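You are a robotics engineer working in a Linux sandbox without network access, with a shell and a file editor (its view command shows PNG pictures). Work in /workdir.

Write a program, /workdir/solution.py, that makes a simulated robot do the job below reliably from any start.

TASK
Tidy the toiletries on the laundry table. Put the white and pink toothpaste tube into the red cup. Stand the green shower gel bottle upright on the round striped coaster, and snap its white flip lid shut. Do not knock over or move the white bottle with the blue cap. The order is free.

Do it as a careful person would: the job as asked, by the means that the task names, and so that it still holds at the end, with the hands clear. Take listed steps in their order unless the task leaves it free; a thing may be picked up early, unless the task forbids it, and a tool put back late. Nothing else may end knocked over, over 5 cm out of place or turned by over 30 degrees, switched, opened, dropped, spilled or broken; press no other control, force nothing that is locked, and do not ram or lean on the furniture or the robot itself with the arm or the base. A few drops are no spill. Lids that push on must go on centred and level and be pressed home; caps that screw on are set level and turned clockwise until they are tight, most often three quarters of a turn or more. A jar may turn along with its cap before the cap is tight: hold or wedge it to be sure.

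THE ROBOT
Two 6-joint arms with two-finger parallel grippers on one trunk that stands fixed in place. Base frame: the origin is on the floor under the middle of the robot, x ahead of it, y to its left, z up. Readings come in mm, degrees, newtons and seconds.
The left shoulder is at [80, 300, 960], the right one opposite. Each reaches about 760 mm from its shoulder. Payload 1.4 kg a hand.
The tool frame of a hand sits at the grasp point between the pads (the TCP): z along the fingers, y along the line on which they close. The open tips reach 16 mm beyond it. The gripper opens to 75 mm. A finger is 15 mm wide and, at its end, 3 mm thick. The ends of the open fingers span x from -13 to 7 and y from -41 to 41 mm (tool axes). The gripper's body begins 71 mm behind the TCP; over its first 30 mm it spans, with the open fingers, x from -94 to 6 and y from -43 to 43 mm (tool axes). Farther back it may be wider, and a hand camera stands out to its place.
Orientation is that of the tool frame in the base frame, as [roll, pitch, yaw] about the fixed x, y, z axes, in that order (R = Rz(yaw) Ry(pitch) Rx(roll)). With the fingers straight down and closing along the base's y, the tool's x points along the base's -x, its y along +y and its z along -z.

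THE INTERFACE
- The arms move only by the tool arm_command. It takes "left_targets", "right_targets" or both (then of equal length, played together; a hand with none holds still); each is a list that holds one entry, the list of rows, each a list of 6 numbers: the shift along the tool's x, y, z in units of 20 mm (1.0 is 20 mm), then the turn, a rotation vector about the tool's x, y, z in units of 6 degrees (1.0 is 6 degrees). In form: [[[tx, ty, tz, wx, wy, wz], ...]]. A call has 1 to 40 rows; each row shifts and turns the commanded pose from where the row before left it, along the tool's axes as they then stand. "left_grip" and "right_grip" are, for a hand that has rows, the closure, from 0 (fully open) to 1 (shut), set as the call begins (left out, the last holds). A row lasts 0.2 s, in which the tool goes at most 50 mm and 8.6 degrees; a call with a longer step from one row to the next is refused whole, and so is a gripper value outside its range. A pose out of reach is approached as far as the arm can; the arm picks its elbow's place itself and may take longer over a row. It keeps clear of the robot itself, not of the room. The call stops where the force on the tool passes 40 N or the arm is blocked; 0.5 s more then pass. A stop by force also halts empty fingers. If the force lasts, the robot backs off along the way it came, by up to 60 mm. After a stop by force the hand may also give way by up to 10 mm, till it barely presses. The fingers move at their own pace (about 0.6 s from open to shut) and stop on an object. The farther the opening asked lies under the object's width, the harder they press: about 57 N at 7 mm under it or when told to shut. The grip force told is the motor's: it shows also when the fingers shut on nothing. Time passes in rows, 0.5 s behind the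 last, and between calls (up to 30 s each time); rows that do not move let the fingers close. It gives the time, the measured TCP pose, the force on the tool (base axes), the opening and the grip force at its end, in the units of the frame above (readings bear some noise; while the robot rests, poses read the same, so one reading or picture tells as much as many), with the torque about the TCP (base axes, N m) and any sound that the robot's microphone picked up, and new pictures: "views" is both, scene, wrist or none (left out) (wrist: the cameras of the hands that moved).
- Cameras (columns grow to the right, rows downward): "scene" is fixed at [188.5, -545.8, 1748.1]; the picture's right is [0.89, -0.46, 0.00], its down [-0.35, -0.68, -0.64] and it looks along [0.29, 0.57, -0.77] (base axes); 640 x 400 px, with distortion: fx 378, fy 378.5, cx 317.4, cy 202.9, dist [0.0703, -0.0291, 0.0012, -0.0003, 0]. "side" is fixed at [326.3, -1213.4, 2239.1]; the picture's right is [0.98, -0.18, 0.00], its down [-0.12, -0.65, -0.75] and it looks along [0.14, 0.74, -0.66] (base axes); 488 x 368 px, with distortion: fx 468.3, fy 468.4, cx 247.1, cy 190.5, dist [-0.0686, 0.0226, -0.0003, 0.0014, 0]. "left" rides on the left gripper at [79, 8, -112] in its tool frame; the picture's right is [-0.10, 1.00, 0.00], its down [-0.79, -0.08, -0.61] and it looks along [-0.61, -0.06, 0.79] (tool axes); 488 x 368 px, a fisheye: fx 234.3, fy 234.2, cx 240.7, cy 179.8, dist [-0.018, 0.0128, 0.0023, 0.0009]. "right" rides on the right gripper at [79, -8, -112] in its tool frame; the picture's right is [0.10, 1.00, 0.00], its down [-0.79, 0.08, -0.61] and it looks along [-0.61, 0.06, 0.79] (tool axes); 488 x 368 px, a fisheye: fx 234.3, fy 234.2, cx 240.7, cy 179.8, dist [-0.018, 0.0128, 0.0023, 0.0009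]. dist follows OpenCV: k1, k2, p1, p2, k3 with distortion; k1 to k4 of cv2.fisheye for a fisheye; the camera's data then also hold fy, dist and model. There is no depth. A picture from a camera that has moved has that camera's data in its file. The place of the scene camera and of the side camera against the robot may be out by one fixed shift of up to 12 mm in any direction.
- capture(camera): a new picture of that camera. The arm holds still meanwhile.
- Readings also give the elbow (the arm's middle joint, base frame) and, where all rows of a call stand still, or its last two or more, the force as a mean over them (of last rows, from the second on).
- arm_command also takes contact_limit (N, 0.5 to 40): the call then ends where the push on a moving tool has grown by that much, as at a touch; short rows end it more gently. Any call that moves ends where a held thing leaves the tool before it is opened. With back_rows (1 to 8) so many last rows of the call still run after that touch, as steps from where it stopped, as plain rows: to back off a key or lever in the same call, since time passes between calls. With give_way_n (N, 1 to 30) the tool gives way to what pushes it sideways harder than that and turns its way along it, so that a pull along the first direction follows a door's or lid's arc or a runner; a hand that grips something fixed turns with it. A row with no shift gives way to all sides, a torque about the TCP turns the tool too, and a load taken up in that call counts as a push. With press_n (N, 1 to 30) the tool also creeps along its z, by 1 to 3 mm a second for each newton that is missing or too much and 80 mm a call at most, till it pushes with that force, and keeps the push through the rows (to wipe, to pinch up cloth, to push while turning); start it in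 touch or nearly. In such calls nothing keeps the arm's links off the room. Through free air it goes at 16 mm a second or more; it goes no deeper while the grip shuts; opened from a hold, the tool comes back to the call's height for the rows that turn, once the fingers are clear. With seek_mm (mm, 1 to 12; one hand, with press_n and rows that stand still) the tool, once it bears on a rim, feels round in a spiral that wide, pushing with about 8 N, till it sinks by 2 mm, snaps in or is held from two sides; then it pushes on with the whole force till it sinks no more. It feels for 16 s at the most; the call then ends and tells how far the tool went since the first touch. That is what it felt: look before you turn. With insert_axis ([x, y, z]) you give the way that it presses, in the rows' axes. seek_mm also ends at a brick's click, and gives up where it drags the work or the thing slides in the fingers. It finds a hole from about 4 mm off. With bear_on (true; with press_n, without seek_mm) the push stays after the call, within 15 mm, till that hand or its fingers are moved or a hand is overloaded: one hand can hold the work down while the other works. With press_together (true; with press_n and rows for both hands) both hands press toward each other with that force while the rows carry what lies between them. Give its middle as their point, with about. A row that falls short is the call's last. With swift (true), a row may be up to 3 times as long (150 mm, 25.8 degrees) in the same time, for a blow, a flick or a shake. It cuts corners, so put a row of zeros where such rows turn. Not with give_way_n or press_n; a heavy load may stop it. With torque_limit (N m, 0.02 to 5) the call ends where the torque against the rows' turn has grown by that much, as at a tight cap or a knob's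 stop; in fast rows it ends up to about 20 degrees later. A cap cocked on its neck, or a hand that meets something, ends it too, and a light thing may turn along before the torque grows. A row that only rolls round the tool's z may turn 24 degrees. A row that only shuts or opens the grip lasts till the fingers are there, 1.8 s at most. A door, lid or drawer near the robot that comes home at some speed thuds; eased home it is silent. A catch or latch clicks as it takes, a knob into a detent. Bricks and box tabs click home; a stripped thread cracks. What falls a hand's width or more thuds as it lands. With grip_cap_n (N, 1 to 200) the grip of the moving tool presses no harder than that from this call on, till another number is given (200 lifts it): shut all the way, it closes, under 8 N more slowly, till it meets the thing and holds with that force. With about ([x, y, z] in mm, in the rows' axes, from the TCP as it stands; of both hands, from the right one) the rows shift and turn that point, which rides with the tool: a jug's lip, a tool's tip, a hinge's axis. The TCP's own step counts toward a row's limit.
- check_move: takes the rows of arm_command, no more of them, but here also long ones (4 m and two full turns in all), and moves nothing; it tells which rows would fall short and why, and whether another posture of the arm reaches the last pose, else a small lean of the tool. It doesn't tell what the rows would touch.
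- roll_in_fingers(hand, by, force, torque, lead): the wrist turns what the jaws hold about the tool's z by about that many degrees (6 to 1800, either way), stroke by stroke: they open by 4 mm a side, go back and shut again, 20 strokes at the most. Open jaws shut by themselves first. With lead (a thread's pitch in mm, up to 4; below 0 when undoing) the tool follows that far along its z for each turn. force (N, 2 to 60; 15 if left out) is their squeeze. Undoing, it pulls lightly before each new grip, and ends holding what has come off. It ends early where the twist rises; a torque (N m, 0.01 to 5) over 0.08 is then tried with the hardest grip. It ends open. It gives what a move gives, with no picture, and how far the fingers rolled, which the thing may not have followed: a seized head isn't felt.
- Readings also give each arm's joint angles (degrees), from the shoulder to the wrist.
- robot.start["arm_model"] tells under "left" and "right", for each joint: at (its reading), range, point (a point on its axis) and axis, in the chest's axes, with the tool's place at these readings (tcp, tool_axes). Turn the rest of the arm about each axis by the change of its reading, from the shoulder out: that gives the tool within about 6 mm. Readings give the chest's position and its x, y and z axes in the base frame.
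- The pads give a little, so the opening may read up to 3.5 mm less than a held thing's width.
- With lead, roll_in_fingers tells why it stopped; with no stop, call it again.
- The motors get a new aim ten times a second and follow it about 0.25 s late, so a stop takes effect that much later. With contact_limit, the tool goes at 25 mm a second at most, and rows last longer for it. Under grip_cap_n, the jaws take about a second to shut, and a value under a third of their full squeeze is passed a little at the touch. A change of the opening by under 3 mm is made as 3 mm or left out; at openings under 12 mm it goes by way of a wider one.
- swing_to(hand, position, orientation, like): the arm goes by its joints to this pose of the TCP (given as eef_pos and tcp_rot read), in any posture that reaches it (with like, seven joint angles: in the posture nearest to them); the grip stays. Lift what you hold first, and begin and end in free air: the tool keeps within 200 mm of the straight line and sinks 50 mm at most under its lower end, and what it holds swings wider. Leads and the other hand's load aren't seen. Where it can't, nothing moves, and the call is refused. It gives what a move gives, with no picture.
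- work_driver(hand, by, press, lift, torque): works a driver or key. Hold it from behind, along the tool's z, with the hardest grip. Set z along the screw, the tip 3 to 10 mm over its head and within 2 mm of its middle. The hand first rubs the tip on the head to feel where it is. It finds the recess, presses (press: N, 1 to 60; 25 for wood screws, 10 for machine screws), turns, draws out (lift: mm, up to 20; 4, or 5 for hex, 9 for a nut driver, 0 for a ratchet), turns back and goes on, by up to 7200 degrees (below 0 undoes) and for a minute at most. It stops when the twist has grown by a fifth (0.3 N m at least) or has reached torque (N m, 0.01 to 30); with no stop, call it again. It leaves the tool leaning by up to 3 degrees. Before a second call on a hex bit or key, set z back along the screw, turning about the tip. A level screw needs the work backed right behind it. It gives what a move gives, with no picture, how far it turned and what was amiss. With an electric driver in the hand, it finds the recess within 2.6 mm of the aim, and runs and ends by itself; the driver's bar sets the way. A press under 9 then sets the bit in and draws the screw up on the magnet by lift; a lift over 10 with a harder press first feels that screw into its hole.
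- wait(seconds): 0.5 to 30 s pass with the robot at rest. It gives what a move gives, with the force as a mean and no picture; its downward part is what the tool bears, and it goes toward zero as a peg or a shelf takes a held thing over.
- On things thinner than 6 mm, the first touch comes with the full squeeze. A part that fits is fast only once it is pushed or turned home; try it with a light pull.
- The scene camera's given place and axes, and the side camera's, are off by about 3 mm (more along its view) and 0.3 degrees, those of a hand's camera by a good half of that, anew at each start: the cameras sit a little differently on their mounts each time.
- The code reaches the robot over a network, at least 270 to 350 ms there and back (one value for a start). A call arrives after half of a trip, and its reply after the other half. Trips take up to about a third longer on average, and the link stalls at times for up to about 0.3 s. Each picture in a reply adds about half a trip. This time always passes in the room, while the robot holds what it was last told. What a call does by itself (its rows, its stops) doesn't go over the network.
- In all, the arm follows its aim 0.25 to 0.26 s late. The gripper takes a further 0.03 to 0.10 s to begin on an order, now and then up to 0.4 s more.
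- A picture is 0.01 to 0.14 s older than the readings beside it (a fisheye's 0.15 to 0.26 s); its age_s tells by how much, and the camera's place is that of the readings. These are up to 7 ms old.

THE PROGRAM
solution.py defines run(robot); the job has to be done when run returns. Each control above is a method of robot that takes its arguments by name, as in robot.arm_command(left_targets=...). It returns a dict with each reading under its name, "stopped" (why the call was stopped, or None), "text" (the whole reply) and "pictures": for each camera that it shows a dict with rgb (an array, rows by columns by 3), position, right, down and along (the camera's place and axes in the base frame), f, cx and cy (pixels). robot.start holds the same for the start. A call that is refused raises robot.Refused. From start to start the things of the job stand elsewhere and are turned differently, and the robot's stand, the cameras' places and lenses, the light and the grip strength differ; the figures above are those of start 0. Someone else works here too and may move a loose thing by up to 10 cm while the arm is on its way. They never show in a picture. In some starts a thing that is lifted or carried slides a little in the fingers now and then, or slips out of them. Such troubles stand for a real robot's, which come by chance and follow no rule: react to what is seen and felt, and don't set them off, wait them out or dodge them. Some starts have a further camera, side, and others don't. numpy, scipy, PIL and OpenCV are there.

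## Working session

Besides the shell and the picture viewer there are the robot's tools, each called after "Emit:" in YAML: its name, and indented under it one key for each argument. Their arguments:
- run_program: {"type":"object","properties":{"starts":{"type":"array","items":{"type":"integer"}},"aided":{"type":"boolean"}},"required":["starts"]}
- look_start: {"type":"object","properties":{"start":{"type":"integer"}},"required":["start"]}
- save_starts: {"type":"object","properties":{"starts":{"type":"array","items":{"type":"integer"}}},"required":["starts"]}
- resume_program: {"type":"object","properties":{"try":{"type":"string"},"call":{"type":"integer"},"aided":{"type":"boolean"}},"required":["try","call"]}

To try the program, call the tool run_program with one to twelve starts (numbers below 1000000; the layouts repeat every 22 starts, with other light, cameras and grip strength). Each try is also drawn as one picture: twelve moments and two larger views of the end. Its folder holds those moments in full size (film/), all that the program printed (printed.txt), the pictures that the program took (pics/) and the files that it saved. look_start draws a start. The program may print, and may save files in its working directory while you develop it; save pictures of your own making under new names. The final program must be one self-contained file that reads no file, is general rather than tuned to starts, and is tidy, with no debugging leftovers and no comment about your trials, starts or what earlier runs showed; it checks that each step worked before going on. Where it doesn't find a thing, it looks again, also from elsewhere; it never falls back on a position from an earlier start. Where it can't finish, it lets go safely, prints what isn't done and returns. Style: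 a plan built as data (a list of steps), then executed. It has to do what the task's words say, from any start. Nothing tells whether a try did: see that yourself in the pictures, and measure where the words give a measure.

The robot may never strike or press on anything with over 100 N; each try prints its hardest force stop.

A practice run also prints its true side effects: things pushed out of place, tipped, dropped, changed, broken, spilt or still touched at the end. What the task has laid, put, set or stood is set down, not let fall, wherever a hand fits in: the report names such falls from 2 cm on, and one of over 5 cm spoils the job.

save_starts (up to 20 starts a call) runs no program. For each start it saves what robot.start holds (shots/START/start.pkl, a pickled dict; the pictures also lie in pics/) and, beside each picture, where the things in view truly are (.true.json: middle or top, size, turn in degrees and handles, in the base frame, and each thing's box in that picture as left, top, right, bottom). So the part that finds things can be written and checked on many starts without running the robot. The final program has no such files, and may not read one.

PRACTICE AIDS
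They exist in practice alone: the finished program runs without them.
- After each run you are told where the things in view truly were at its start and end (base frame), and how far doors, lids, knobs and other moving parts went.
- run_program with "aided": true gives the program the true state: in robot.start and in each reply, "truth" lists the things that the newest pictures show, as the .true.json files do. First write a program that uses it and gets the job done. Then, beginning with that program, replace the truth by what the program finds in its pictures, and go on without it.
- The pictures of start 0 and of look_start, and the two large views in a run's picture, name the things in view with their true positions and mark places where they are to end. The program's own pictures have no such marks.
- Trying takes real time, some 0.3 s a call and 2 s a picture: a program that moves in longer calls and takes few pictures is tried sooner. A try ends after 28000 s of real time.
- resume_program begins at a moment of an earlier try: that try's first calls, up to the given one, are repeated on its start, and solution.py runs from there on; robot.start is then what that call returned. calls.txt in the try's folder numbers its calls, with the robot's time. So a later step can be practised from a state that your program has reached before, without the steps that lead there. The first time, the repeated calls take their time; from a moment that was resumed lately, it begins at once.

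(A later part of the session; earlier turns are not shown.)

```bash
cd /workdir && cat src/3_view.py src/4_arm.py
```

```text
# ---------------------------------------------------------------- pictures

TELLING = (GREEN, RED, GLAZE, PINK, SEAM, BLUE, STRIPED)    # colours that tell a thing from what is round it
# How much of an edge of each colour is usually found. The cup's glaze mirrors the table.
CRISPNESS = {WHITE: 0.45, GREEN: 0.65, RED: 0.9, GLAZE: 0.28, PINK: 0.47, SEAM: 0.47, BLUE: 0.9, DARK: 0.62}


def told_pose(picture):
    axes = np.column_stack([picture[k] for k in ("right", "down", "along")])
    return pose(picture["position"], Rotation.from_matrix(axes).as_matrix())


class View:
    """One picture, sorted into colours, with its camera's pose and the arms that may be in its way."""

    def __init__(self, picture, camera, arms):
        self.lens, self.pose = picture, camera
        self.balls, self.radii = map(np.concatenate, zip(*(arm.balls(arm.pose, arm.opening) for arm in arms)))
        self.balls, self.radii = self.balls[self.radii > 20], self.radii[self.radii > 20]

        rgb = np.asarray(picture["rgb"], np.float32)
        some = rgb[::3, ::3].reshape(-1, 3)
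        light = some.mean(1)
        pale = (np.ptp(some, axis=1) < 0.35 * some.max(1)) & (light >= np.percentile(light, 55))
        white = np.median(some[pale], 0) if pale.any() else np.float32(180)
        self.rgb = cv2.GaussianBlur(rgb / white, (0, 0), 0.6)
        top = self.rgb.max(-1)
        r, g, b = np.moveaxis(self.rgb, -1, 0) / (top + 0.06)
        vivid = np.ptp(self.rgb, axis=-1) / (top + 0.06)
        green, blue = ramp(g - np.maximum(r, b), 0.15, 0.35), ramp(b - np.maximum(r, g), 0.15, 0.35)
        red = ramp(r - g, 0.35, 0.5) * ramp(b - g, 0.08, 0.02)
        pink = (ramp(r - g, 0.08, 0.2) * ramp(r - g, 0.62, 0.52)
                * ramp((b - g + 0.02) / (abs(r - g) + 0.05), -0.1, 0.2))
        self.colours = {
            WHITE: ramp(top, 0.3, 0.42) * ramp(vivid, 0.25, 0.12),
            GREEN: green,
            RED: red,
            GLAZE: red,
            PINK: pink,
            SEAM: pink,
            BLUE: blue,
            DARK: ramp(top, 0.55, 0.35) * (1 - np.maximum(green, blue)),
            STRIPED: np.maximum(self.stripes(2.5), self.stripes(6)),
        }
        self.blurred = {colour: cv2.blur(share, (3, 3)) for colour, share in self.colours.items()}
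        self.blurred[PINK] = cv2.dilate(pink, np.ones((3, 3), np.uint8))
        hands = ramp(top, 0.33, 0.25) * ramp(vivid, 0.45, 0.3)
        cabinet = ramp(g - b, 0.17, 0.22) * ramp(r - g, 0.1, 0.15) * ramp(r - g, 0.5, 0.42)
        self.blind = np.maximum(hands, cv2.morphologyEx(cabinet, cv2.MORPH_OPEN, np.ones((9, 9), np.uint8)))

    def stripes(self, blur):
        """Where the picture is full of contrast and, on the whole, of a warm brown."""
        mean = cv2.GaussianBlur(self.rgb, (0, 0), blur)
        top = mean.max(-1) + 0.06
        r, g, b = np.moveaxis(mean, -1, 0) / top
        contrast = cv2.GaussianBlur(np.linalg.norm(self.rgb - mean, axis=-1), (0, 0), blur) / top
        return (ramp(abs(r - g - 0.21), 0.14, 0.08) * ramp(abs(g - b - 0.17), 0.13, 0.07)
                * ramp(contrast, 0.08, 0.13))

    @property
    def eye(self):
        return self.pose[:3, 3]

    def pixels(self, points):
        x, y, z = np.moveaxis((points - self.eye) @ self.pose[:3, :3], -1, 0)
        k = self.lens["dist"]
        if self.lens["model"] == "fisheye":
            r = np.hypot(x, y) + 1e-9
            angle = np.arctan2(r, z)
            gain = angle * np.polyval([k[3], k[2], k[1], k[0], 1], angle ** 2) / r
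            u, v, outside = x * gain, y * gain, angle > 1.1
        else:
            x, y = x / np.maximum(z, 1), y / np.maximum(z, 1)
            r2 = x * x + y * y
            gain = np.polyval([k[4], k[1], k[0], 1], r2)
            u = x * gain + 2 * k[2] * x * y + k[3] * (r2 + 2 * x * x)
            v = y * gain + 2 * k[3] * x * y + k[2] * (r2 + 2 * y * y)
            outside = r2 > 1.6
        uv = np.stack([self.lens["f"] * u + self.lens["cx"], self.lens["fy"] * v + self.lens["cy"]], -1)
        return np.where(outside[..., None], -99, uv).astype(np.float32)

    @staticmethod
    def read(image, pixels, outside=0):
        return cv2.remap(image, pixels[..., 0], pixels[..., 1], cv2.INTER_LINEAR, borderValue=outside)

    def pixel_size(self, points):
        return np.linalg.norm(points - self.eye, axis=-1) / self.lens["f"]

    def shows(self, points, things=(), own=None):
        """Which of the points lie in the picture, hidden neither by the things nor by an arm."""
        uv = self.pixels(points)
        free = ((uv > 1) & (uv < np.array(self.rgb.shape[1::-1]) - 2)).all(1)
        ray = points - self.eye
        along = np.clip((self.balls - self.eye) @ ray.T / (ray ** 2).sum(1), 0, 1)
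        miss = np.linalg.norm(self.eye + along[..., None] * ray - self.balls[:, None], axis=-1)
        free &= (miss > self.radii[:, None]).all(0)
        for shape, T in (part for thing in things for part in thing.parts()):
            if shape is not own and free.any():
                back = inverse(T)
                free[free] = ~shape.hides(apply(back, self.eye), apply(back, points[free]))
        return free

    def edges(self, thing, things, reach, only=None):
        """Looks for the thing's edges within reach pixels of where its pose puts them.

        Gives the points, their outward normals, and for each: by how many pixels the picture's
        edge lies farther out, how sure that is, its length in pixels as far as it shows, and how
        sure such an edge usually is.
        """
        found = []
        for shape, T in thing.parts():
            if only in (None, shape):
                points, out, colour, length = shape.outline(apply(inverse(T), self.eye))
                points, out = apply(T, points), out @ T[:3, :3].T
                keep = (colour != WHITE) | (reach <= 4)
                keep[keep] = self.shows(points[keep], things, shape)
                found.append((points[keep], out[keep], colour[keep], length[keep]))
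        points, out, colour, length = map(np.concatenate, zip(*found))
        if not len(points):
            return points, out, length, length, length, length
        size = self.pixel_size(points)
        ladder = np.arange(-reach - 2, reach + 2.1, 0.5)
        uv = self.pixels(points[:, None] + ladder[:, None] * (out * size[:, None])[:, None])
        rgb, blind = self.read(self.rgb, uv), self.read(self.blind, uv, 1)
        own, usual = np.zeros_like(blind), np.zeros(len(points))
        for c in np.unique(colour):
            own[colour == c], usual[colour == c] = self.read(self.colours[c], uv[colour == c]), CRISPNESS[c]

        white = (colour == WHITE)[:, None]
        step = np.linalg.norm(rgb[:, 5:-3] - rgb[:, 3:-5], axis=-1)
        sure = (np.maximum(own[:, 1:-7], own[:, 2:-6])
                * np.where(white, 1, 1 - np.minimum(own[:, 7:-1], own[:, 8:]))
                * (1 - np.maximum(blind[:, 7:-1], blind[:, 8:]))
                * np.where(white, 0.6 * ramp(step, 0.012, 0.07), ramp(step, 0.03, 0.12)))
        sure = sure[:, 1:-1] * (step[:, 1:-1] >= step[:, :-2]) * (step[:, 1:-1] > step[:, 2:])
        ladder, n = ladder[5:-5], np.arange(len(points))
        best = np.argmax(sure * np.sqrt(step[:, 1:-1]) / (1 + (1.5 * ladder / reach) ** 2), 1)
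        a, b, c = (step[n, best + i] for i in range(3))
        off = ladder[best] + 0.25 * np.clip((a - c) / np.minimum(a - 2 * b + c, -1e-9), -1, 1)
        shown = 1 - blind[:, blind.shape[1] // 2 + 3]
        return points, out, off, sure[n, best], length / size * shown, usual

    def match(self, thing, things, only=None):
        """Pixels of the thing's outline that the picture bears out, and how many it should."""
        points, _, off, sure, length, usual = self.edges(thing, things, 3, only)
        slack = np.hypot(0.8, 1.0 / self.pixel_size(points))
        return np.array([length @ (sure * np.exp(-0.5 * (off / slack) ** 2)), length @ usual])

    def colour_match(self, thing, things):
        """Pixels of the thing's coloured faces that have their colour, and all that should show."""
        sums = np.zeros(2)
        for shape, T in thing.parts():
            facing = (shape.normal * unit(apply(inverse(T), self.eye) - shape.centre)).sum(1)
            k = np.flatnonzero((facing > 0.3) & np.isin(shape.colour, TELLING))[::3]
            k = k[self.shows(apply(T, shape.centre[k]), things, shape)]
            if len(k):
                points = apply(T, shape.centre[k])
                uv = self.pixels(points)[None]
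                area = 3 * shape.area[k] * facing[k] / self.pixel_size(points) ** 2
                area = area * (1 - self.read(self.blind, uv, 1)[0])
                due = np.where(shape.colour[k] == SEAM, 0.35, 1)    # so thin a line comes out pale
                sums += area @ self.read(self.colours[shape.colour[k[0]]], uv)[0], area @ due
        return sums


def edge_equations(view, thing, things, reach):
    """What the view says about the thing: normal equations over the steps of both poses."""
    points, out, off, sure, length, _ = view.edges(thing, things, reach)
    size = view.pixel_size(points)
    weight = (sure * np.minimum(length, 6) / 12 / (0.5 ** 2 + (0.5 / size) ** 2)
              / (1 + (off / (0.3 * reach)) ** 2) * min(1, (4 / reach) ** 2))
    slope = np.c_[out, np.cross(points - thing.place, out),
                  -out, -np.cross(points - view.eye, out)] / size[:, None]
    return slope.T @ (slope * weight[:, None]), slope.T @ (weight * off)


# ---------------------------------------------------------------- the arms

BASES = {"left": np.array([60.0, 300, 960]), "right": np.array([60.0, -300, 960])}
SHOULDER, UPPER_ARM, FOREARM, WRIST_LINK = 20.0, 264.0, 252.2, 74.0
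ELBOW_BEND = 13.76 * RAD                        # the elbow's reading when the arm is straight
WRIST_TO_TCP = np.array([44.0, 0, 166.4])
JOINT_RANGES = np.array([[-100, -88, 21.5, -87.5, -87.5, -117], [100, 118, 175, 87.5, 87.5, 117]]) * RAD
ROOM_WORTH = np.array([1, 1, 0.6, 1, 1, 1])     # near the stretch, the elbow's degrees add little reach
STIFFNESS = np.array([80, 80, 80, 10, 10, 10]) * 1000.0         # of the joints, N mm a radian
MOST_WIND_UP = 16 * RAD                         # about the most that a joint keeps up for long
LINK_RADIUS = 40.0
FRICTION = 0.3 * RAD                            # a joint stops about this short of its command
STICKS_WITHIN = 40.0                            # near the stretch, the tool may stick this far off
FULLY_OPEN = 75.0
FINGERTIP = np.array([6.0, 0, 16])              # the lowest edge of the shut fingers
FINGER_FLANK = np.array([7.0, 0, 2])            # a point on their flat underside
OPEN_TIPS = np.array([(x, y, 16.0) for x in (-13, 7) for y in (-41, 41)])

# Balls (x, y, z, radius) that cover a finger (y counted from its pad) and the rest of the hand.
FINGER_BALLS = np.array([(-3, 2, 9, 9), (-6, 6, -8, 11), (-7, 11, -28, 13), (-28, 9, -28, 12),
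                         (-8, 16, -52, 15), (-35, 16, -52, 15), (-60, 15, -55, 15), (-82, 15, -58, 14)])
HAND_BALLS = np.array([(x, y, -88, 22) for x in (-14, -44, -74) for y in (-23, 23)]
                      + [(-44, 0, z, 34) for z in (-125, -165, -205)]
                      + [(20, 0, -125, 12), (50, 0, -125, 12), (87, 0, -124, 23)])


def joint_angles(side, T):
    """Joint angles (radians) for poses of the tool; out of reach, the arm is straight."""
    wrist = T[..., :3, 3] - T[..., :3, :3] @ WRIST_TO_TCP - BASES[side]
    x, z = T[..., :3, 0], T[..., :3, 2]
    ahead = unit(wrist * [1, 1, 0])
    sideways = np.arcsin(np.clip((z * np.cross(UP, ahead)).sum(-1), -1, 1))
    pitch = (np.arctan2((z * ahead).sum(-1), z[..., 2]) + np.pi / 3) % (2 * np.pi) - np.pi / 3
    out = (wrist * ahead).sum(-1) - SHOULDER - WRIST_LINK * np.sin(pitch)
    high = wrist[..., 2] - WRIST_LINK * np.cos(pitch)
    far = np.hypot(out, high)

    def corner(a, b, opposite):
        return np.arccos(np.clip((a * a + b * b - opposite ** 2) / (2 * a * b), -1, 1))

    shoulder = np.arctan2(out, high) - corner(UPPER_ARM, far, FOREARM)
    elbow = np.pi - corner(UPPER_ARM, FOREARM, far) + ELBOW_BEND
    unrolled = ahead * np.cos(pitch)[..., None] - UP * np.sin(pitch)[..., None]
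    roll = np.arctan2((x * np.cross(z, unrolled)).sum(-1), (x * unrolled).sum(-1))
    angles = [bearing(ahead) * RAD, shoulder, elbow, pitch - shoulder - elbow, sideways, roll]
    return np.stack(angles, -1)


def skeleton(side, angles):
    """For joint angles: a point on each joint's axis, the axes, and the tool's pose."""
    heading, shoulder, elbow, nod, sideways, roll = np.moveaxis(angles, -1, 0)[..., None]
    ahead = np.concatenate([np.cos(heading), np.sin(heading), 0 * heading], -1)
    across = np.cross(UP, ahead)

    def along(pitch):
        return ahead * np.sin(pitch) + UP * np.cos(pitch)

    pitch = shoulder + elbow + nod
    points = list(itertools.accumulate([
        BASES[side] + 0 * ahead, SHOULDER * ahead, UPPER_ARM * along(shoulder),
        FOREARM * along(shoulder + elbow - ELBOW_BEND), WRIST_LINK * along(pitch), 0 * ahead]))
    z = along(pitch) * np.cos(sideways) + across * np.sin(sideways)
    unrolled = along(pitch + np.pi / 2)
    x = unrolled * np.cos(roll) + np.cross(z, unrolled) * np.sin(roll)
    axes = np.stack([x, np.cross(z, x), z], -1)
    return (np.stack(points, -2), np.stack([UP + 0 * z, across, across, across, -unrolled, z], -2),
            pose(points[-1] + axes @ WRIST_TO_TCP, axes))


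def links(points):
    """Middles of balls along the upper arm and the forearm."""
    part = np.linspace(0, 1, 6)[:, None]
    return np.concatenate([points[..., i, None, :] * (1 - part) + points[..., i + 1, None, :] * part
                           for i in (1, 2)], -2)


def levers(side, T, point):
    """The torque on each joint for each newton that this point of the tool lifts."""
    points, axes, _ = skeleton(side, joint_angles(side, T))
    place = T[..., :3, :3] @ point + T[..., :3, 3]
    return np.cross(axes, place[..., None, :] - points)[..., 2]


class Arm:
    """One arm. Its poses are true ones: the readings with the estimated errors taken out."""

    def __init__(self, robot, side):
        self.robot, self.side, self.base = robot, side, BASES[side]
        self.home = pose(self.base * [1, 0.83, 1] + [195, 0, 165], pointing(-self.base[1] / 14, 50))
        self.errors = np.zeros(9)               # offsets of the six joints, then a fixed shift
        self.rest = np.zeros(6)                 # what these left unexplained at the last look
        self.held, self.grip = None, None       # the thing in the hand and its pose in the tool
        self.lift = 0.0                         # upward force that the command is set to exert
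        self.clicked = False                    # whether a click has been heard
        self.adrift = False                     # whether a stop has left the command only roughly known
        self.take(robot.start)
        self.command = self.reading             # the pose that the arm was last told to take
        self.mount = inverse(self.reading) @ told_pose(robot.start["pictures"][side])

    def take(self, reply):
        self.reply = reply
        self.reading = pose(reply[self.side + "_eef_pos"], turn("xyz", reply[self.side + "_tcp_rot"]))
        self.opening = reply[self.side + "_opening"]
        self.clicked |= "click" in str(reply.get("heard"))

    def model(self):
        angles = joint_angles(self.side, self.reading) + self.errors[:6]
        points, axes, tool = skeleton(self.side, angles)
        return points + self.errors[6:], axes, shifted(tool, self.errors[6:])

    def first_doubt(self):
        """Covariance of the errors: the wrist is degrees off, yet the tool's first place is good."""
        points, axes, tool = self.model()
        mix = np.diag(np.r_[np.array([0.6, 0.6, 0.7, 2.6, 2.2, 2.6]) * RAD, 2.5, 2.5, 2.5])
        mix[6:, :6] = -np.cross(axes, tool[:3, 3] - points).T @ mix[:6, :6]
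        return mix @ mix.T

    @property
    def pose(self):
        return nudged(self.model()[2], self.rest)

    @property
    def weight(self):
        return self.held.kind["weight"] if self.held else 0.0

    def angles_for(self, T, lift=0.0):
        """The joint angles to ask for so that the tool truly comes to T, exerting this lift.

        The joints are springs: they have to be wound up by the torque that they are to give.
        """
        point = FINGERTIP if self.held is None else apply(self.grip, self.held.kind["middle"] * UP)
        T = shifted(nudged(T, -self.rest), -self.errors[6:])
        return (joint_angles(self.side, T) - self.errors[:6]
                + lift * levers(self.side, T, point) / STIFFNESS)

    def leeway(self, T, lift=0.0):
        """For poses of the tool: the least room that is left in any joint, in degrees."""
        angles = self.angles_for(T, lift)
        room = np.minimum(angles - JOINT_RANGES[0], JOINT_RANGES[1] - angles) / RAD
        return (room * ROOM_WORTH).min(-1)

    def balls(self, T, opening):
        """For poses of the tool: middles and radii of balls that cover the arm, from the tips back."""
        finger = FINGER_BALLS + [0, opening / 2, 0, 0]
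        hand = np.r_[np.c_[finger, finger * [1, -1, 1, 1]].reshape(-1, 4), HAND_BALLS]
        points, axes, _ = skeleton(self.side, joint_angles(self.side, T))
        motor = points[..., 4:5, :] + 68 * axes[..., 4:5, :]
        middles = np.concatenate([placed(T, hand[:, :3]), motor, links(points)], -2)
        return middles, np.r_[hand[:, 3], np.full(middles.shape[-2] - len(hand), LINK_RADIUS)]

    def send(self, way, stride=25.0, lift=None, trim=None, **options):
        """Sends the tool through these poses, while the lift changes evenly to a new one.

        Gives the reason if the move ended early.
        """
        poses = [self.pose]
        for goal in way:
            poses += list(between(poses[-1], goal, stride, stride / 4))
        lift = self.weight if lift is None else lift
        poses += [poses[-1]] * (int(abs(lift - self.lift) / 2) + 2 - len(poses))
        lifts = np.linspace(self.lift, lift, len(poses))[:, None]
        angles = self.angles_for(np.array(poses), lifts)
        if trim is None:
            trim = np.clip(angles[-1] - angles[max(len(angles) - 3, 0)], -FRICTION, FRICTION)
        self.lift = lift
        return self.play(skeleton(self.side, np.clip(angles[1:] + trim, *JOINT_RANGES))[2], **options)

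    def play(self, aims, still=1, opening=None, **options):
        """Leads the command through these poses, in rows; gives the reason if that ended early."""
        poses = [self.command]
        for aim in aims:
            poses += list(between(poses[-1], aim, 45, 8))
        poses = np.array(poses + [poses[-1]] * still)
        steps = inverse(poses[:-1]) @ poses[1:]
        twists = Rotation.from_matrix(steps[:, :3, :3]).as_rotvec(degrees=True)
        rows = np.c_[steps[:, :3, 3] / 20, twists / 6].round(6).tolist()
        if opening is not None:
            options[self.side + "_grip"] = float(np.clip(1 - opening / FULLY_OPEN, 0, 1))
        for first in range(0, len(rows), 40):
            reply = self.robot.arm_command(**{self.side + "_targets": [rows[first:first + 40]]}, **options)
            self.take(reply)
            if reply["stopped"] or "out of reach" in reply["text"]:
                self.lift, self.adrift = 0.0 if reply["stopped"] else self.lift, True
                self.command = skeleton(self.side, self.angles_for(self.pose, self.lift))[2]
                return reply["stopped"] or "a pose is out of reach"
        self.command = poses[-1]
        return None

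    def move(self, way, **options):
        """Like send, but a stop is trouble, unless the soft arm has merely stuck close to its goal."""
        stopped = self.send(way, **options)
        if stopped and not ("blocked" in stopped and effort(self.pose, way[-1]) < STICKS_WITHIN):
            raise Trouble(f"the {self.side} arm stopped: {stopped}")

    def shove(self, T, force):
        """Pushes down at T for a moment, harder than the arm will for long."""
        peak = skeleton(self.side, np.clip(self.angles_for(T, -force), *JOINT_RANGES))[2]
        self.play([peak, peak, self.command], still=2)

    def anchor(self):
        """In free air after a stop: gives the arm its command outright, so that it is known again."""
        if self.adrift:
            with suppress(self.robot.Refused):
                angles = Rotation.from_matrix(self.command[:3, :3]).as_euler("xyz", degrees=True)
                self.take(self.robot.swing_to(hand=self.side, position=self.command[:3, 3].tolist(),
                                              orientation=angles.tolist(),
                                              like=list(self.reply[self.side + "_joint angles"])))
                self.adrift = bool(self.reply["stopped"])

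    def settle(self, goal, within=2.0):
        """Takes out what friction has left between the tool, in free air, and its goal."""
        for _ in range(3):
            if effort(self.pose, goal) > within:
                lag = self.angles_for(goal) - self.angles_for(self.pose)
                told = joint_angles(self.side, self.command) - self.angles_for(goal, self.lift)
                self.move([goal], trim=np.clip(told + 0.8 * lag, -4 * FRICTION, 4 * FRICTION))

    def fingers(self, opening, **options):
        """Opens or shuts the fingers while the arm stands still."""
        self.play([], still=5, opening=opening, **options)
```

```bash
cd /workdir && cat src/5_world.py src/6_ways.py
```

```text
# ---------------------------------------------------------------- what is where

STANDS = spread(40, 40, 0.5, 0.3, 0.3, 40)      # how freely a thing that rests is first fitted
LOOSE = spread(25, 25, 6, 10, 10, 25)           # the same for one that lies or leans
SET_DOWN = spread(6, 6, 1, 0.7, 0.7, 8)
HELD = spread(6, 6, 8, 5, 5, 8)
WANDER = spread(1, 1, 0, 0, 0, 1.5)             # doubt added to a resting thing at each look
ARM_REST = spread(1.6, 1.6, 1.6, 0.4, 0.4, 0.4)    # error of a hand that joint offsets don't explain
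SEARCH_GRID = np.stack(np.meshgrid(np.arange(280, 1020, 6.0), np.arange(-640, 560, 6.0), [0.0]), -1)[:, :, 0]


class FixedCamera:
    def __init__(self, name, picture):
        self.name, self.pose, self.mount = name, told_pose(picture), pose()


class World:
    """A Kalman filter over the poses of the things and fixed cameras and the arms' joint offsets."""

    def __init__(self, robot):
        self.robot = robot
        self.arms = {side: Arm(robot, side) for side in BASES}
        self.things = {name: Thing(name) for name in KINDS}
        self.cameras = [FixedCamera(name, picture) for name, picture in robot.start["pictures"].items()
                        if name not in BASES]
        nodes = [*self.cameras, *self.arms.values(), *self.things.values()]
        sizes = [9 if isinstance(node, Arm) else 6 for node in nodes]
        self.slot = dict(zip(nodes, np.split(np.arange(sum(sizes)), np.cumsum(sizes))))
        self.doubt = np.eye(sum(sizes))
        self.moved = np.zeros(sum(sizes))       # how far the present look has shifted the estimates
        for camera in self.cameras:
            self.forget(camera, spread(3.5, 3.5, 3.5, 0.35, 0.35, 0.35))
        for one, other in itertools.product(self.cameras, repeat=2):
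            self.doubt[self.slot[one][:3], self.slot[other][:3]] += 6.0 ** 2
        for arm in self.arms.values():
            self.doubt[np.ix_(self.slot[arm], self.slot[arm])] = arm.first_doubt()
        self.views = {}

    def forget(self, node, variances):
        k = self.slot[node]
        self.doubt[k, :] = self.doubt[:, k] = self.moved[k] = 0
        self.doubt[k, k] = variances

    @property
    def known(self):
        return [thing for thing in self.things.values() if thing.pose is not None]

    def holder(self, thing):
        return next((arm for arm in self.arms.values() if arm.held is thing), None)

    def release(self, arm):
        """Notes that the hand no longer holds its thing, which then rests on what is under it."""
        thing, arm.held, cup = arm.held, None, self.things["cup"]
        thing.pose = arm.pose @ arm.grip
        if thing.lean > 10 or cup.pose is not None and np.hypot(*(thing.place - cup.place)[:2]) < 45:
            self.forget(thing, HELD)
        else:
            yaw = turn("z", bearing(thing.pose[:3, 0]))
            thing.pose = self.supported(thing, pose([*thing.place[:2], TABLE], yaw))
            self.forget(thing, SET_DOWN)
        return thing

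    def drop_denied(self):
        for thing in self.known:
            if thing.seen < 0:
                thing.pose = None

    def look(self, *arms, pictures=None):
        """Takes in new pictures from the fixed cameras and from the hands of these arms."""
        sources = {**{camera.name: camera for camera in self.cameras}, **{arm.side: arm for arm in arms}}
        pictures = pictures or {name: self.robot.capture(camera=name)["pictures"][name] for name in sources}
        for arm in arms:
            arm.reading = told_pose(pictures[arm.side]) @ inverse(arm.mount)
        self.views = {source: View(pictures[name], source.pose @ source.mount,
                                   [arm for arm in self.arms.values() if arm is not source])
                      for name, source in sources.items()}

        for thing in self.known:
            arm = self.holder(thing)
            if arm:
                thing.pose = arm.pose @ arm.grip
                self.forget(thing, HELD)
            else:
                self.doubt[self.slot[thing], self.slot[thing]] += WANDER
        for arm in arms:
            if self.doubt[self.slot[arm][5], self.slot[arm][5]] > (2 * RAD) ** 2:
                self.align(arm)
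        self.fuse((8, 6, 4, 3))
        for thing in [*self.things.values(), *(t for t in self.things.values() if t.pose is None)]:
            if (thing.pose is None or self.holder(thing) or self.verdict(thing) < 1) and self.search(thing):
                self.fuse((6, 4, 3))
        self.doubt, self.moved = self.fuse((3,)), 0 * self.moved
        for thing in self.known:
            thing.seen = self.verdict(thing)
            arm = self.holder(thing)
            if arm:
                arm.grip = inverse(arm.pose) @ thing.pose
        bottle = self.things["bottle"]
        if bottle.pose is not None and (bottle.lid is None or bottle.seen > 0 and bottle.lid != 0):
            self.read_lid(bottle)

    def match(self, thing, only=None):
        return sum(view.match(thing, self.known, only) for view in self.views.values())

    def merit(self, thing, only=None):
        """How much more speaks for the thing's pose than against it, in pixels of outline."""
        good, due = self.match(thing, only)
        return good - 0.45 * due

    def verdict(self, thing):
        """1 if the pictures bear out the thing's pose, -1 if they deny it, 0 if they leave it open."""
        good, due = self.match(thing)
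        right, area = sum(view.colour_match(thing, self.known) for view in self.views.values())
        if good > 0.5 * due + 8:
            return int(right > 0.45 * area - 5)
        return -1 if good < 0.25 * due - 8 or right < 0.2 * area - 10 else 0

    def fit(self, thing, start, freedom, reaches):
        """Fits the thing alone, from this pose; gives its merit there."""
        thing.pose = start
        for reach in reaches:
            H, g = np.diag(1 / freedom), -difference(thing.pose, start) / freedom
            for view in self.views.values():
                more_H, more_g = edge_equations(view, thing, self.known, reach)
                H, g = H + more_H[:6, :6], g + more_g[:6]
            thing.pose = nudged(thing.pose, np.linalg.solve(H, g))
        return self.merit(thing)

    def search(self, thing):
        """Searches for a better pose of the thing, near the old one first; tells whether it found one."""
        before, best = thing.pose, None
        least = -np.inf if before is None else self.merit(thing) + 18
        postures = [] if self.holder(thing) else list(thing.postures())
        for guesses in (list(self.near_guesses(thing)), self.table_guesses(thing, postures[:1], STANDS),
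                        self.table_guesses(thing, postures[1:], LOOSE),
                        self.cup_guesses(thing, range(0, 180, 30))):
            for start, freedom in guesses:
                merit = self.fit(thing, start, freedom, (12, 8, 5, 4, 3))
                if before is not None:
                    merit -= np.linalg.norm(thing.place - before[:3, 3]) / 12
                if merit > least and self.verdict(thing) > 0:
                    least, best = merit, (thing.pose, freedom, self.match(thing))
            if best and best[2][0] > 0.75 * best[2][1] + 10:
                break
        thing.pose = best[0] if best else before
        if best:
            self.forget(thing, best[1])
        return bool(best)

    def near_guesses(self, thing):
        """Poses into which the thing may have slid or swung in the hand, or settled in the cup."""
        arm = self.holder(thing)
        if arm:
            sure = self.verdict(thing) > 0
            for slide, swing in itertools.product(range(0, 49, 12), range(-96, 97, 12)):
                if abs(swing) <= (12 if sure else 36 if slide else 96):
                    yield arm.pose @ pose(axes=turn("y", swing)) @ backed(arm.grip, slide), HELD
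        elif thing.pose is not None:
            yield from self.cup_guesses(thing, [bearing(thing.pose[:3, 1]) - 90])

    def cup_guesses(self, thing, yaws):
        """Poses in which the tube, so turned, may stand or lean in the cup."""
        cup, leans = self.things["cup"], [(0, 0), *((toward, 16) for toward in range(0, 360, 60))]
        if thing.name == "tube" and cup.pose is not None and not self.holder(thing):
            for yaw, (toward, lean) in itertools.product(yaws, leans):
                foot = turn("z", toward) @ [-lean / 2, 0, 5 + lean / 4]
                yield pose(cup.place + foot, turn("zyz", [yaw - toward, lean, toward])), HELD

    def table_guesses(self, thing, groups, freedom):
        """Poses from these groups, at the places where the thing's colours best fit the pictures."""
        peaks = []
        for group in groups:
            scores = [sum(weight * view.read(view.blurred[colour],
                                             view.pixels(SEARCH_GRID + apply(group[0], spot)))
                          for *spot, colour, weight in thing.kind["clues"]).clip(0)
                      for view in self.views.values()]
            score = 0.6 * np.max(scores, 0) + 0.4 * np.mean(scores, 0)
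            for _ in range(4 if len(groups) == 1 else 1):
                at = np.unravel_index(score.argmax(), score.shape)
                peaks.append((score[at], SEARCH_GRID[at], group))
                score[np.linalg.norm(SEARCH_GRID - SEARCH_GRID[at], axis=-1) < 45] = 0
        peaks.sort(key=lambda peak: -peak[0])
        for value, place, group in peaks[:7]:
            if value > max(0.15, 0.45 * peaks[0][0]):
                yield from ((self.supported(thing, shifted(T, place)), freedom) for T in group)

    def supported(self, thing, T):
        """A pose on the table, raised if the coaster is under it."""
        coaster = self.things["coaster"]
        if thing is coaster or coaster.pose is None or np.hypot(*(T[:2, 3] - coaster.place[:2])) > 45:
            return T
        return shifted(T, COASTER_TOP * UP)

    def align(self, arm):
        """Roughly finds the joint offsets of an arm whose camera may still be degrees off."""
        view, freedom, tried = self.views[arm], spread(8, 8, 8, 4, 4, 4), []
        told = view.pose
        for x, y in ((0, 0), (4, 0), (-4, 0), (0, 4), (0, -4)):
            view.pose = told @ pose(axes=turn("xy", [x, y]))
            for reach in (24, 20, 14, 10, 6, 4, 3):
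                H, g = np.diag(1 / freedom), -difference(view.pose, told) / freedom
                for thing in self.known:
                    more_H, more_g = edge_equations(view, thing, self.known, reach)
                    H, g = H + more_H[6:, 6:], g + more_g[6:]
                view.pose = nudged(view.pose, np.linalg.solve(H, g))
            tried.append((sum(view.match(thing, self.known)[0] for thing in self.known), view.pose))
        view.pose = max(tried, key=lambda t: t[0])[1]

    def fuse(self, reaches):
        """Fits all poses and offsets to the views together; gives the doubt that is then left."""
        size = len(self.doubt)
        arms = [source for source in self.views if isinstance(source, Arm)]
        slot = {**self.slot, **{view: self.slot[source] for source, view in self.views.items()},
                **{self.views[arm]: size + 6 * i + np.arange(6) for i, arm in enumerate(arms)}}
        prior = np.linalg.inv(self.doubt)
        for reach in reaches:
            H, g = np.zeros((size + 6 * len(arms),) * 2), np.zeros(size + 6 * len(arms))
            H[:size, :size], g[:size] = prior, -prior @ self.moved
            for view, thing in itertools.product(self.views.values(), self.known):
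                k = np.r_[slot[thing], slot[view]]
                more_H, more_g = edge_equations(view, thing, self.known, reach)
                H[np.ix_(k, k)] += more_H
                g[k] += more_g
            for arm in arms:
                view, (points, axes, tool) = self.views[arm], arm.model()
                k = np.r_[slot[arm], slot[view]]
                slope = np.c_[np.r_[np.cross(axes, view.eye - points).T, axes.T], np.eye(6, 3), -np.eye(6)]
                H[np.ix_(k, k)] += slope.T @ (slope / ARM_REST[:, None])
                g[k] += slope.T @ (difference(view.pose, tool @ arm.mount) / ARM_REST)
            step = np.linalg.solve(H, g)
            self.moved += step[:size]
            for node in [*self.cameras, *self.known, *self.views.values()]:
                node.pose = nudged(node.pose, step[slot[node]])
            for arm in self.arms.values():
                arm.errors = arm.errors + step[slot[arm]]
        for arm in arms:
            arm.rest = difference(self.views[arm].pose @ inverse(arm.mount), arm.model()[2])
        return np.linalg.inv(H)[:size, :size]

    def read_lid(self, bottle):
        """Finds on which side the lid is hinged and how far it is open."""
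        first, tried = bottle.pose, []
        for flip in (0, 180):
            bottle.pose = first @ pose(axes=turn("z", flip))
            labels = self.merit(bottle, SHAPES["gel"])
            for bottle.lid in range(5, 125, 5):
                tried.append((labels + self.merit(bottle, SHAPES["lid"]), bottle.pose, bottle.lid))
        _, bottle.pose, bottle.lid = max(tried, key=lambda t: t[0])


# ---------------------------------------------------------------- finding a way

class Room:
    """Tells how clear a pose is and finds ways between poses."""

    def __init__(self, world):
        self.world, self.random = world, np.random.default_rng(1)
        self.first_places = {}
        self.note_table()

    def note_table(self):
        """Takes the corners of the table's part in use from where the things were first seen."""
        self.first_places = {**{thing: thing.place for thing in self.world.known}, **self.first_places}
        places = np.array([*self.first_places.values()]).reshape(-1, 3)
        self.low, self.high = places.min(0, initial=1000), places.max(0, initial=-1000)

    def free(self, spots, thing):
        """Which of these spots lie on the table, well clear of all but this thing."""
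        inside = ((spots > self.low - 12) & (spots < self.high + 12))[..., :2].all(-1)
        gaps = [other.distance(spots) for other in self.world.known if other is not thing]
        return inside & (np.min(gaps, 0) > 50)

    def furniture(self, points):
        """Distance to the zones beside, behind and above the work."""
        x, y, z = np.moveaxis(points, -1, 0)
        ends = [apply(thing.pose, z * UP)[1] for thing in self.world.known for z in (0, 160)
                if not self.world.holder(thing)]
        left = max(420, self.high[1] + 130, max(ends, default=0) + 90)
        right = min(-385, self.low[1] - 115, min(ends, default=0) - 90)
        return np.min([left - y, 890 - x,
                       np.maximum.reduce([y - right, 340 - x, z - 1180]),
                       np.maximum.reduce([left - 100 - y, 240 - x, 1285 - z]),
                       np.maximum(690 - x, 1285 - z)], 0)

    def clearance(self, arm, tools, opening, load=None, ignore=None, underway=False):
        """For poses of the tool: how far the arm and its load (thing, grip) keep from all else.

        Underway, the other arm counts where it is. At work it will be at home, and the
        fingertips may come close to the table.
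        """
        middles, radii = arm.balls(tools, opening)
        if load is not None:
            ignore, grip = load
            skin = placed(tools, apply(grip, ignore.skin()))
            middles = np.concatenate([middles, skin], -2)
            radii = np.r_[radii, np.zeros(skin.shape[-2])]
        coaster = self.world.things["coaster"]
        ground = middles[..., 2] - TABLE + 5
        if coaster.pose is not None:
            ground = np.minimum(ground, coaster.distance(middles))
        if not underway:
            ground[..., :4] += 25
        gaps = [thing.distance(middles) for thing in self.world.known if thing not in (ignore, coaster)]
        other = next(other for other in self.world.arms.values() if other is not arm)
        centres, sizes = other.balls(other.pose if underway else other.home, FULLY_OPEN)
        gaps.append((cdist(middles.reshape(-1, 3), centres) - sizes - 10).min(1).reshape(ground.shape))
        return (np.min([ground, self.furniture(middles), *gaps], 0) - radii).min(-1)

    def stopovers(self, arm, start, goal):
        """Poses that a way from start to goal might pass through; a load stays over the table."""
        ends, count, draw = np.array([start, goal]), 60, self.random.uniform
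        near = [shifted(backed(ends, back), up * UP) for back in (0, 60) for up in (0, 40, 110)][1:]
        line = between(start, goal, 5, 2)
        some = line[self.random.integers(len(line), size=count)]
        places = some[:, :3, 3] + draw([-130, -130, 0], [60, 130, 0], (count, 3))
        places[:, 2] += 230 * draw(0, 1, count) ** 2
        heading = bearing(places - arm.base) + draw(-35, 35, count)
        if arm.held is None:
            axes = pointing(heading, draw(10, 70, count))
        else:
            axes = turn("z", (heading - bearing(some[:, :3, 1]) + 90)[:, None]) @ some[:, :3, :3]
        poses = np.concatenate([*near, pose(places, axes)])
        nearest = -np.inf if arm.held is None else min(self.low[0], *ends[:, 0, 3]) - 15
        return poses[(np.hypot(*(poses[:, :2, 3] - arm.base[:2]).T) > 170) & (poses[:, 0, 3] > nearest)]

    def way(self, arm, goal, opening):
        """Poses that lead the tool to the goal, as clear of everything as can be had."""
        ends, load = np.array([arm.pose, goal]), arm.held and (arm.held, arm.grip)

        def spare(poses):
            return (self.clearance(arm, poses, opening, load, underway=True),
                    arm.leeway(poses, arm.weight))

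        def passable(poses, margin):
            (gap, leeway), away = spare(poses), effort(poses[:, None], ends)
            return ((gap > (end_gaps - 2 + 0.2 * away).min(1, initial=margin))
                    & (leeway > (end_leeway - 0.5 + 0.03 * away).min(1, initial=2)))

        end_gaps, end_leeway = spare(ends)
        for margin in (28, 28, 18, 18, 10, 10):
            nodes = self.stopovers(arm, *ends)
            nodes = np.concatenate([ends, nodes[passable(nodes, margin)]])
            height = np.maximum(nodes[:, 2, 3] - ends[:, 2, 3].min(), 0) * (load is not None)
            cost = effort(nodes[:, None], nodes) * (1 + np.add.outer(height, height) / 150) + 30
            path = cheapest_path(cost, lambda a, b: passable(between(*nodes[[a, b]], 12, 4), margin).all())
            if path:
                return list(nodes[path])
        raise Trouble(f"no clear way for the {arm.side} arm")


def cheapest_path(cost, is_open):
    """The nodes after node 0, up to node 1, on the cheapest path whose legs are all open."""
    shut, opened = 1e6, set()
    while True:
        total, onward = dijkstra(cost, indices=1, return_predecessors=True)
        if total[0] >= shut:
            return None
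        path = [0]
        while path[-1] != 1:
            path.append(onward[path[-1]])
        for a, b in sorted(set(zip(path, path[1:])) - opened):
            if not is_open(a, b):
                cost[a, b] = cost[b, a] = shut
                break
            opened.add((a, b))
        else:
            return path[1:]
```

```bash
cd /workdir && cat src/7_choices.py
```

```text
# ---------------------------------------------------------------- where to grip, where to let go

Aims = namedtuple("Aims", "final entry cost")           # poses of a thing; it comes in by entry
Carry = namedtuple("Carry", "cost arm grasp")
Release = namedtuple("Release", "cost final entry")     # poses of the tool
STAND_OFF = 65.0                                        # the hand comes and goes straight this far
HOVER = 25.0
NEAR = 14.0                                             # a pose this near needs no new look
HANDY = np.array([470.0, 0, TABLE])                     # both hands can turn every way near here
FOLDED = 20                                             # a lid open no wider can be pressed from above
LID_FRONT = np.array([0, -12, 187.5])                   # where the fingers meet the folded lid
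YAWS = pose(axes=turn("z", np.arange(0, 360, 10)[:, None]))


def aims_at(arm, places, options):
    """Aims for an upright thing, turned any way, at or under these places.

    An option is (lean, shift, depth, rise, price): leaning and shifted toward the arm, to spare
    its reach, the foot ends depth under the place and comes in from rise over it.
    """
    places = np.reshape(places, (-1, 3))
    ahead, aims = pose(places, turn("z", bearing(places - arm.base)[:, None]))[:, None], []
    for lean, shift, depth, rise, price in options:
        T = (ahead @ pose([-shift, 0, 0], turn("y", -lean)) @ YAWS).reshape(-1, 4, 4)
        aims.append((backed(T, depth), backed(T, -rise), np.full(len(T), float(price))))
    return Aims(*map(np.concatenate, zip(*aims)))


def on_coaster(room, arm, thing):
    return aims_at(arm, room.world.things["coaster"].place + COASTER_TOP * UP,
                   [(0, 0, 0, HOVER, 0), (0, 9, 0, HOVER, 15), (4, 9, 0, HOVER, 30)])


def in_cup(room, arm, thing):
    return aims_at(arm, room.world.things["cup"].place + CUP_RIM * UP,
                   [(0, 0, 81, 42, 0), (8, 5, 81, 42, 4), (15, 10, 80, 42, 10), (15, 10, 80, 24, 25),
                    (22, 12, 71, 25, 37), (0, 0, 68, 35, 30), (30, 12, 60, 28, 60)])


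def right_below(room, arm, thing):
    spot = np.r_[thing.place[:2], TABLE]
    rise = np.clip(thing.place[2] - TABLE, 8, HOVER)
    free = room.free(spot, thing) or np.linalg.norm(spot - thing.taken_from) < 20
    return aims_at(arm, spot, [(0, 0, 0, rise, 0 if free else np.inf)])


def handy_spots(room, thing):
    x, y = grid(np.arange(room.low[0], room.high[0], 35), np.arange(room.low[1], room.high[1], 35))
    spots = np.stack([x, y, TABLE + 0 * x], -1)
    spots = spots[room.free(spots, thing) & (np.linalg.norm(spots - thing.place, axis=1) > 20)]
    return spots[np.linalg.norm(spots - HANDY, axis=1).argsort()[:60]]


def stood_handy(room, arm, thing):
    aims = aims_at(arm, handy_spots(room, thing), [(0, 0, 0, HOVER, 0)])
    return aims._replace(cost=np.linalg.norm(aims.final[:, :3, 3] - HANDY, axis=1) / 10)


def laid_handy(room, arm, thing):
    """Aims for laying the thing down with its top toward the robot, so that a hand can stand it up."""
    axis, spots = np.outer([0, 80, 160], UP), handy_spots(room, thing)
    lying = max(list(thing.postures())[1], key=lambda T: T[2, :3] @ thing.pose[2, :3])
    turned = YAWS @ shifted(lying, -apply(lying, axis[1]) * [1, 1, 0])
    final = shifted(turned, (spots - TABLE * UP)[:, None]).reshape(-1, 4, 4)
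    final = final[room.free(placed(final, axis), thing).all(1)]
    middle, top = placed(final, axis)[:, 1], final[:, :3, 2]
    cost = np.linalg.norm(middle - HANDY, axis=1) / 5 + 60 * (1 + (top * unit(middle - arm.base)).sum(1))
    return Aims(final, shifted(final, HOVER * UP), cost)


def standing_grasps(thing):
    """Poses of the tool in which its fingers can shut on the thing, and what speaks against each."""
    heights, deeper = ((158,), 8) if thing.name == "bottle" else ((112, 124), 0)
    heading, dip, height = grid(np.arange(0, 360, 10.0), np.arange(0, 65, 7.5), heights)
    tools = backed(pose(apply(thing.pose, np.outer(height, UP)), pointing(heading, dip)), -deeper)
    askew = np.degrees(np.arccos(np.clip(abs(tools[:, :3, 1] @ thing.pose[:3, 1]), 0, 1)))
    if thing.name == "bottle":
        return tools, 12 * ramp(askew, 35, 10) + abs(dip - 25) / 5
    by_faces, by_edges = askew < 36, askew > 78
    cost = np.where(by_faces, askew / 2, 150 - askew) + abs(dip - 25) / 5 + (height - 112) / 4
    return tools[by_faces | by_edges], cost[by_faces | by_edges]


def lying_grasps(room, thing):
    """The same for a thing that lies, with the open tips just touching the table.

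    Fingers that come askew turn the thing into line as they shut.
    """
    height, flip, slant, tilt, askew = grid(thing.kind["lying_grips"], (0, 180), range(-60, 61, 10),
                                            range(-24, 25, 6), range(-28, 29, 14))
    spot = apply(thing.pose, np.outer(height, UP))
    axes = pointing(bearing(thing.pose[:3, 2]) + askew, 90) @ turn("zyx", np.c_[flip, slant, tilt])
    tips, coaster = placed(pose(spot, axes), OPEN_TIPS), room.world.things["coaster"]
    ground = TABLE + (0 if coaster.pose is None else COASTER_TOP * (coaster.distance(tips) < 8))
    back = np.maximum((ground - 0.5 - tips[..., 2]).max(1), 0) / -axes[:, 2, 2]
    tools = backed(pose(spot, axes), back[:, None])
    wide, deep = SHAPES[thing.kind["parts"][0]].half(height)
    bite = (spot[:, 2] - placed(tools, OPEN_TIPS * [1, 0, 1])[..., 2].min(1)
            - (wide - deep) * abs(np.sin(tilt * RAD)))
    palm = (thing.distance(placed(tools, HAND_BALLS[:, :3])) - HAND_BALLS[:, 3]).min(1)
    cost = abs(slant) / 10 + abs(tilt) / 2 + abs(askew) / 3 + 30 * ramp(bite, 13, 5) + 20 * ramp(palm, 15, 0)
    good = (bite > 5) & (palm > 1)
    return tools[good], cost[good]


def tightness(leeway, gap):
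    """What speaks against poses that leave little leeway or clearance."""
    return np.where((leeway > 1.5) & (gap > 6),
                    25 * ramp(leeway, 15, 0) ** 2 + 40 * ramp(gap, 35, 5) ** 2, np.inf)


def detour(start, poses):
    """What speaks against going to these poses rather than staying at the start."""
    way = effort(start, poses)
    return way / 25 + 5 * ramp(way, NEAR, 2 * NEAR)


def best_release(room, arm, thing, grip, aims, start, limit=np.inf):
    """The best way to bring the thing, so held, to one of the aims, or None."""
    final, entry, best = aims.final @ inverse(grip), aims.entry @ inverse(grip), None
    ways = np.array([final, entry, backed(final, STAND_OFF)])
    leeway = arm.leeway(ways, np.array([0, thing.kind["weight"], 0])[:, None, None]).min(0)
    cost = aims.cost + detour(start, entry)
    at_least = cost + tightness(leeway, np.inf)
    for k in np.array_split(at_least.argsort()[:150], 6):
        k = k[at_least[k] < limit]
        if len(k):
            gap = np.minimum(room.clearance(arm, ways[:, k], 60, ignore=thing).min(0),
                             room.clearance(arm, shifted(entry[k], 30 * UP), 0, (thing, grip)))
            total = cost[k] + tightness(leeway[k], gap)
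            if total.min() < limit:
                limit, n = total.min(), k[total.argmin()]
                best = Release(limit, final[n], entry[n])
    return best


def best_carry(room, thing, goal):
    """The best arm and grasp with which to bring the thing to its goal, or None."""
    best, limit = None, np.inf
    tools, own_cost = lying_grasps(room, thing) if thing.lies else standing_grasps(thing)
    ways = np.array([tools, shifted(tools, HOVER * UP), backed(tools, STAND_OFF)])
    for arm in room.world.arms.values():
        leeway = arm.leeway(ways, np.array([0, thing.kind["weight"], 0])[:, None, None]).min(0)
        k, aims = np.flatnonzero(leeway > 0), goal(room, arm, thing)
        if not len(k) or not len(aims.cost):
            continue
        gap = room.clearance(arm, ways[:, k], FULLY_OPEN, ignore=thing).min(0)
        cost = own_cost[k] + tightness(leeway[k], gap) + detour(arm.pose, ways[2, k])
        for grasp, so_far in zip(tools[k[cost.argsort()]], np.sort(cost)):
            if so_far >= limit:
                break
            grip = inverse(grasp) @ thing.pose
            release = best_release(room, arm, thing, grip, aims, grasp, limit - so_far)
            if release:
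                limit = so_far + release.cost
                best = Carry(limit, arm, grasp)
    return best


def lid_arc(bottle, axes, angles):
    """Poses of the tool whose fingertips lie on the outside of the lid at these angles."""
    tips = apply(bottle.pose, [HINGE + turn("x", -angle) @ [0, -29, 7.4] for angle in angles])
    return pose(tips[:, None] - axes @ FINGERTIP, axes)


def cheapest(options):
    """The arm and the pose of least cost, from (arm, poses, costs) for each arm."""
    arm, poses, cost = min(options, key=lambda option: option[2].min(initial=np.inf))
    if cost.min(initial=np.inf) == np.inf:
        raise Trouble("no arm reaches it")
    return arm, poses[cost.argmin()]


def hoist_arc(thing, low, high):
    """Poses of the tool from low to high that swing a lying thing's top up about its foot."""
    arc, foot = between(low, high, np.inf, np.inf, least=24), np.r_[thing.place[:2], TABLE]
    radius = np.linspace(*np.linalg.norm([low[:3, 3] - foot, high[:3, 3] - foot], axis=1), len(arc))
    return pose(foot + radius[:, None] * unit(arc[:, :3, 3] - foot), arc[:, :3, :3])


def hoists(room, thing):
    """For each arm: pairs of poses, to grip a lying thing's top and to hold it upright, and their costs."""
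    low, own_cost = lying_grasps(room, thing)
    ways = np.array([low, backed(low, STAND_OFF)])
    high = pose([*thing.place[:2], TABLE + thing.kind["lying_grips"][0]],
                pointing(*grid(np.arange(0, 360, 15), (15, 30, 45, 60))))
    twist = np.degrees(np.arccos(np.clip(low[:, :3, 1] @ high[:, :3, 1].T, -1, 1)))
    for arm in room.world.arms.values():
        gap = room.clearance(arm, ways, FULLY_OPEN, ignore=thing).min(0)
        grip = own_cost + tightness(arm.leeway(ways).min(0), gap) + detour(arm.pose, ways[1])
        hold = tightness(arm.leeway(shifted(high, HOVER * UP), thing.kind["weight"]),
                         room.clearance(arm, high, 50, ignore=thing))
        cost = grip[:, None] + hold + np.where(twist < 80, twist / 3, np.inf)
        i, j = np.unravel_index(cost.argsort(None)[:100], cost.shape)
        arcs = np.array([hoist_arc(thing, *pair)[3::4] for pair in zip(low[i], high[j])])
        passing = tightness(arm.leeway(arcs).min(1), room.clearance(arm, arcs, 50, ignore=thing).min(1))
        yield arm, np.stack([low[i], high[j]], 1), cost[i, j] + passing / 2


def folds(room, bottle):
    """For each arm: poses behind the open lid from which to fold it down, and their costs."""
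    aside, dip = grid(np.arange(-60, 61, 10.0), np.arange(15, 61, 5.0))
    for arm in room.world.arms.values():
        axes = pointing(bearing(bottle.place - arm.base) + aside, dip)
        low, high = lid_arc(bottle, axes, [0, bottle.lid])
        start = shifted(high, 35 * bottle.pose[:3, :3] @ turn("x", -bottle.lid) @ UP)
        ways = np.array([low, high, start, shifted(high, HOVER * UP)])
        tight = tightness(arm.leeway(ways).min(0), room.clearance(arm, ways, 0, ignore=bottle).min(0))
        yield arm, start, tight + abs(dip - 30) / 5 + detour(arm.pose, start)


def presses(room, bottle):
    """For each arm: poses in which the shut fingers lie flat on the lid's front rim, and their costs.

    The wrist can press hardest with the hand turned far aside.
    """
    for arm in room.world.arms.values():
        heading = bearing(bottle.place - arm.base) + np.arange(-65, 66, 2.5)
        from_hinge = -np.cos((heading - bearing(bottle.pose[:3, 1])) * RAD)
        axes = pointing(heading, 1 + 4 * from_hinge)
        touch = pose(apply(bottle.pose, LID_FRONT) - axes @ FINGER_FLANK, axes)
        ways = np.array([touch, shifted(touch, HOVER * UP)])
        leeway = np.minimum(arm.leeway(ways).min(0), arm.leeway(touch, -30) + 2)
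        tight = tightness(leeway, room.clearance(arm, ways, 0, ignore=bottle).min(0))
        strength = MOST_WIND_UP / abs(levers(arm.side, touch, FINGER_FLANK) / STIFFNESS).max(-1)
        yield arm, touch, (tight + detour(arm.pose, ways[1])) / 5 - strength + 2 * from_hinge
```

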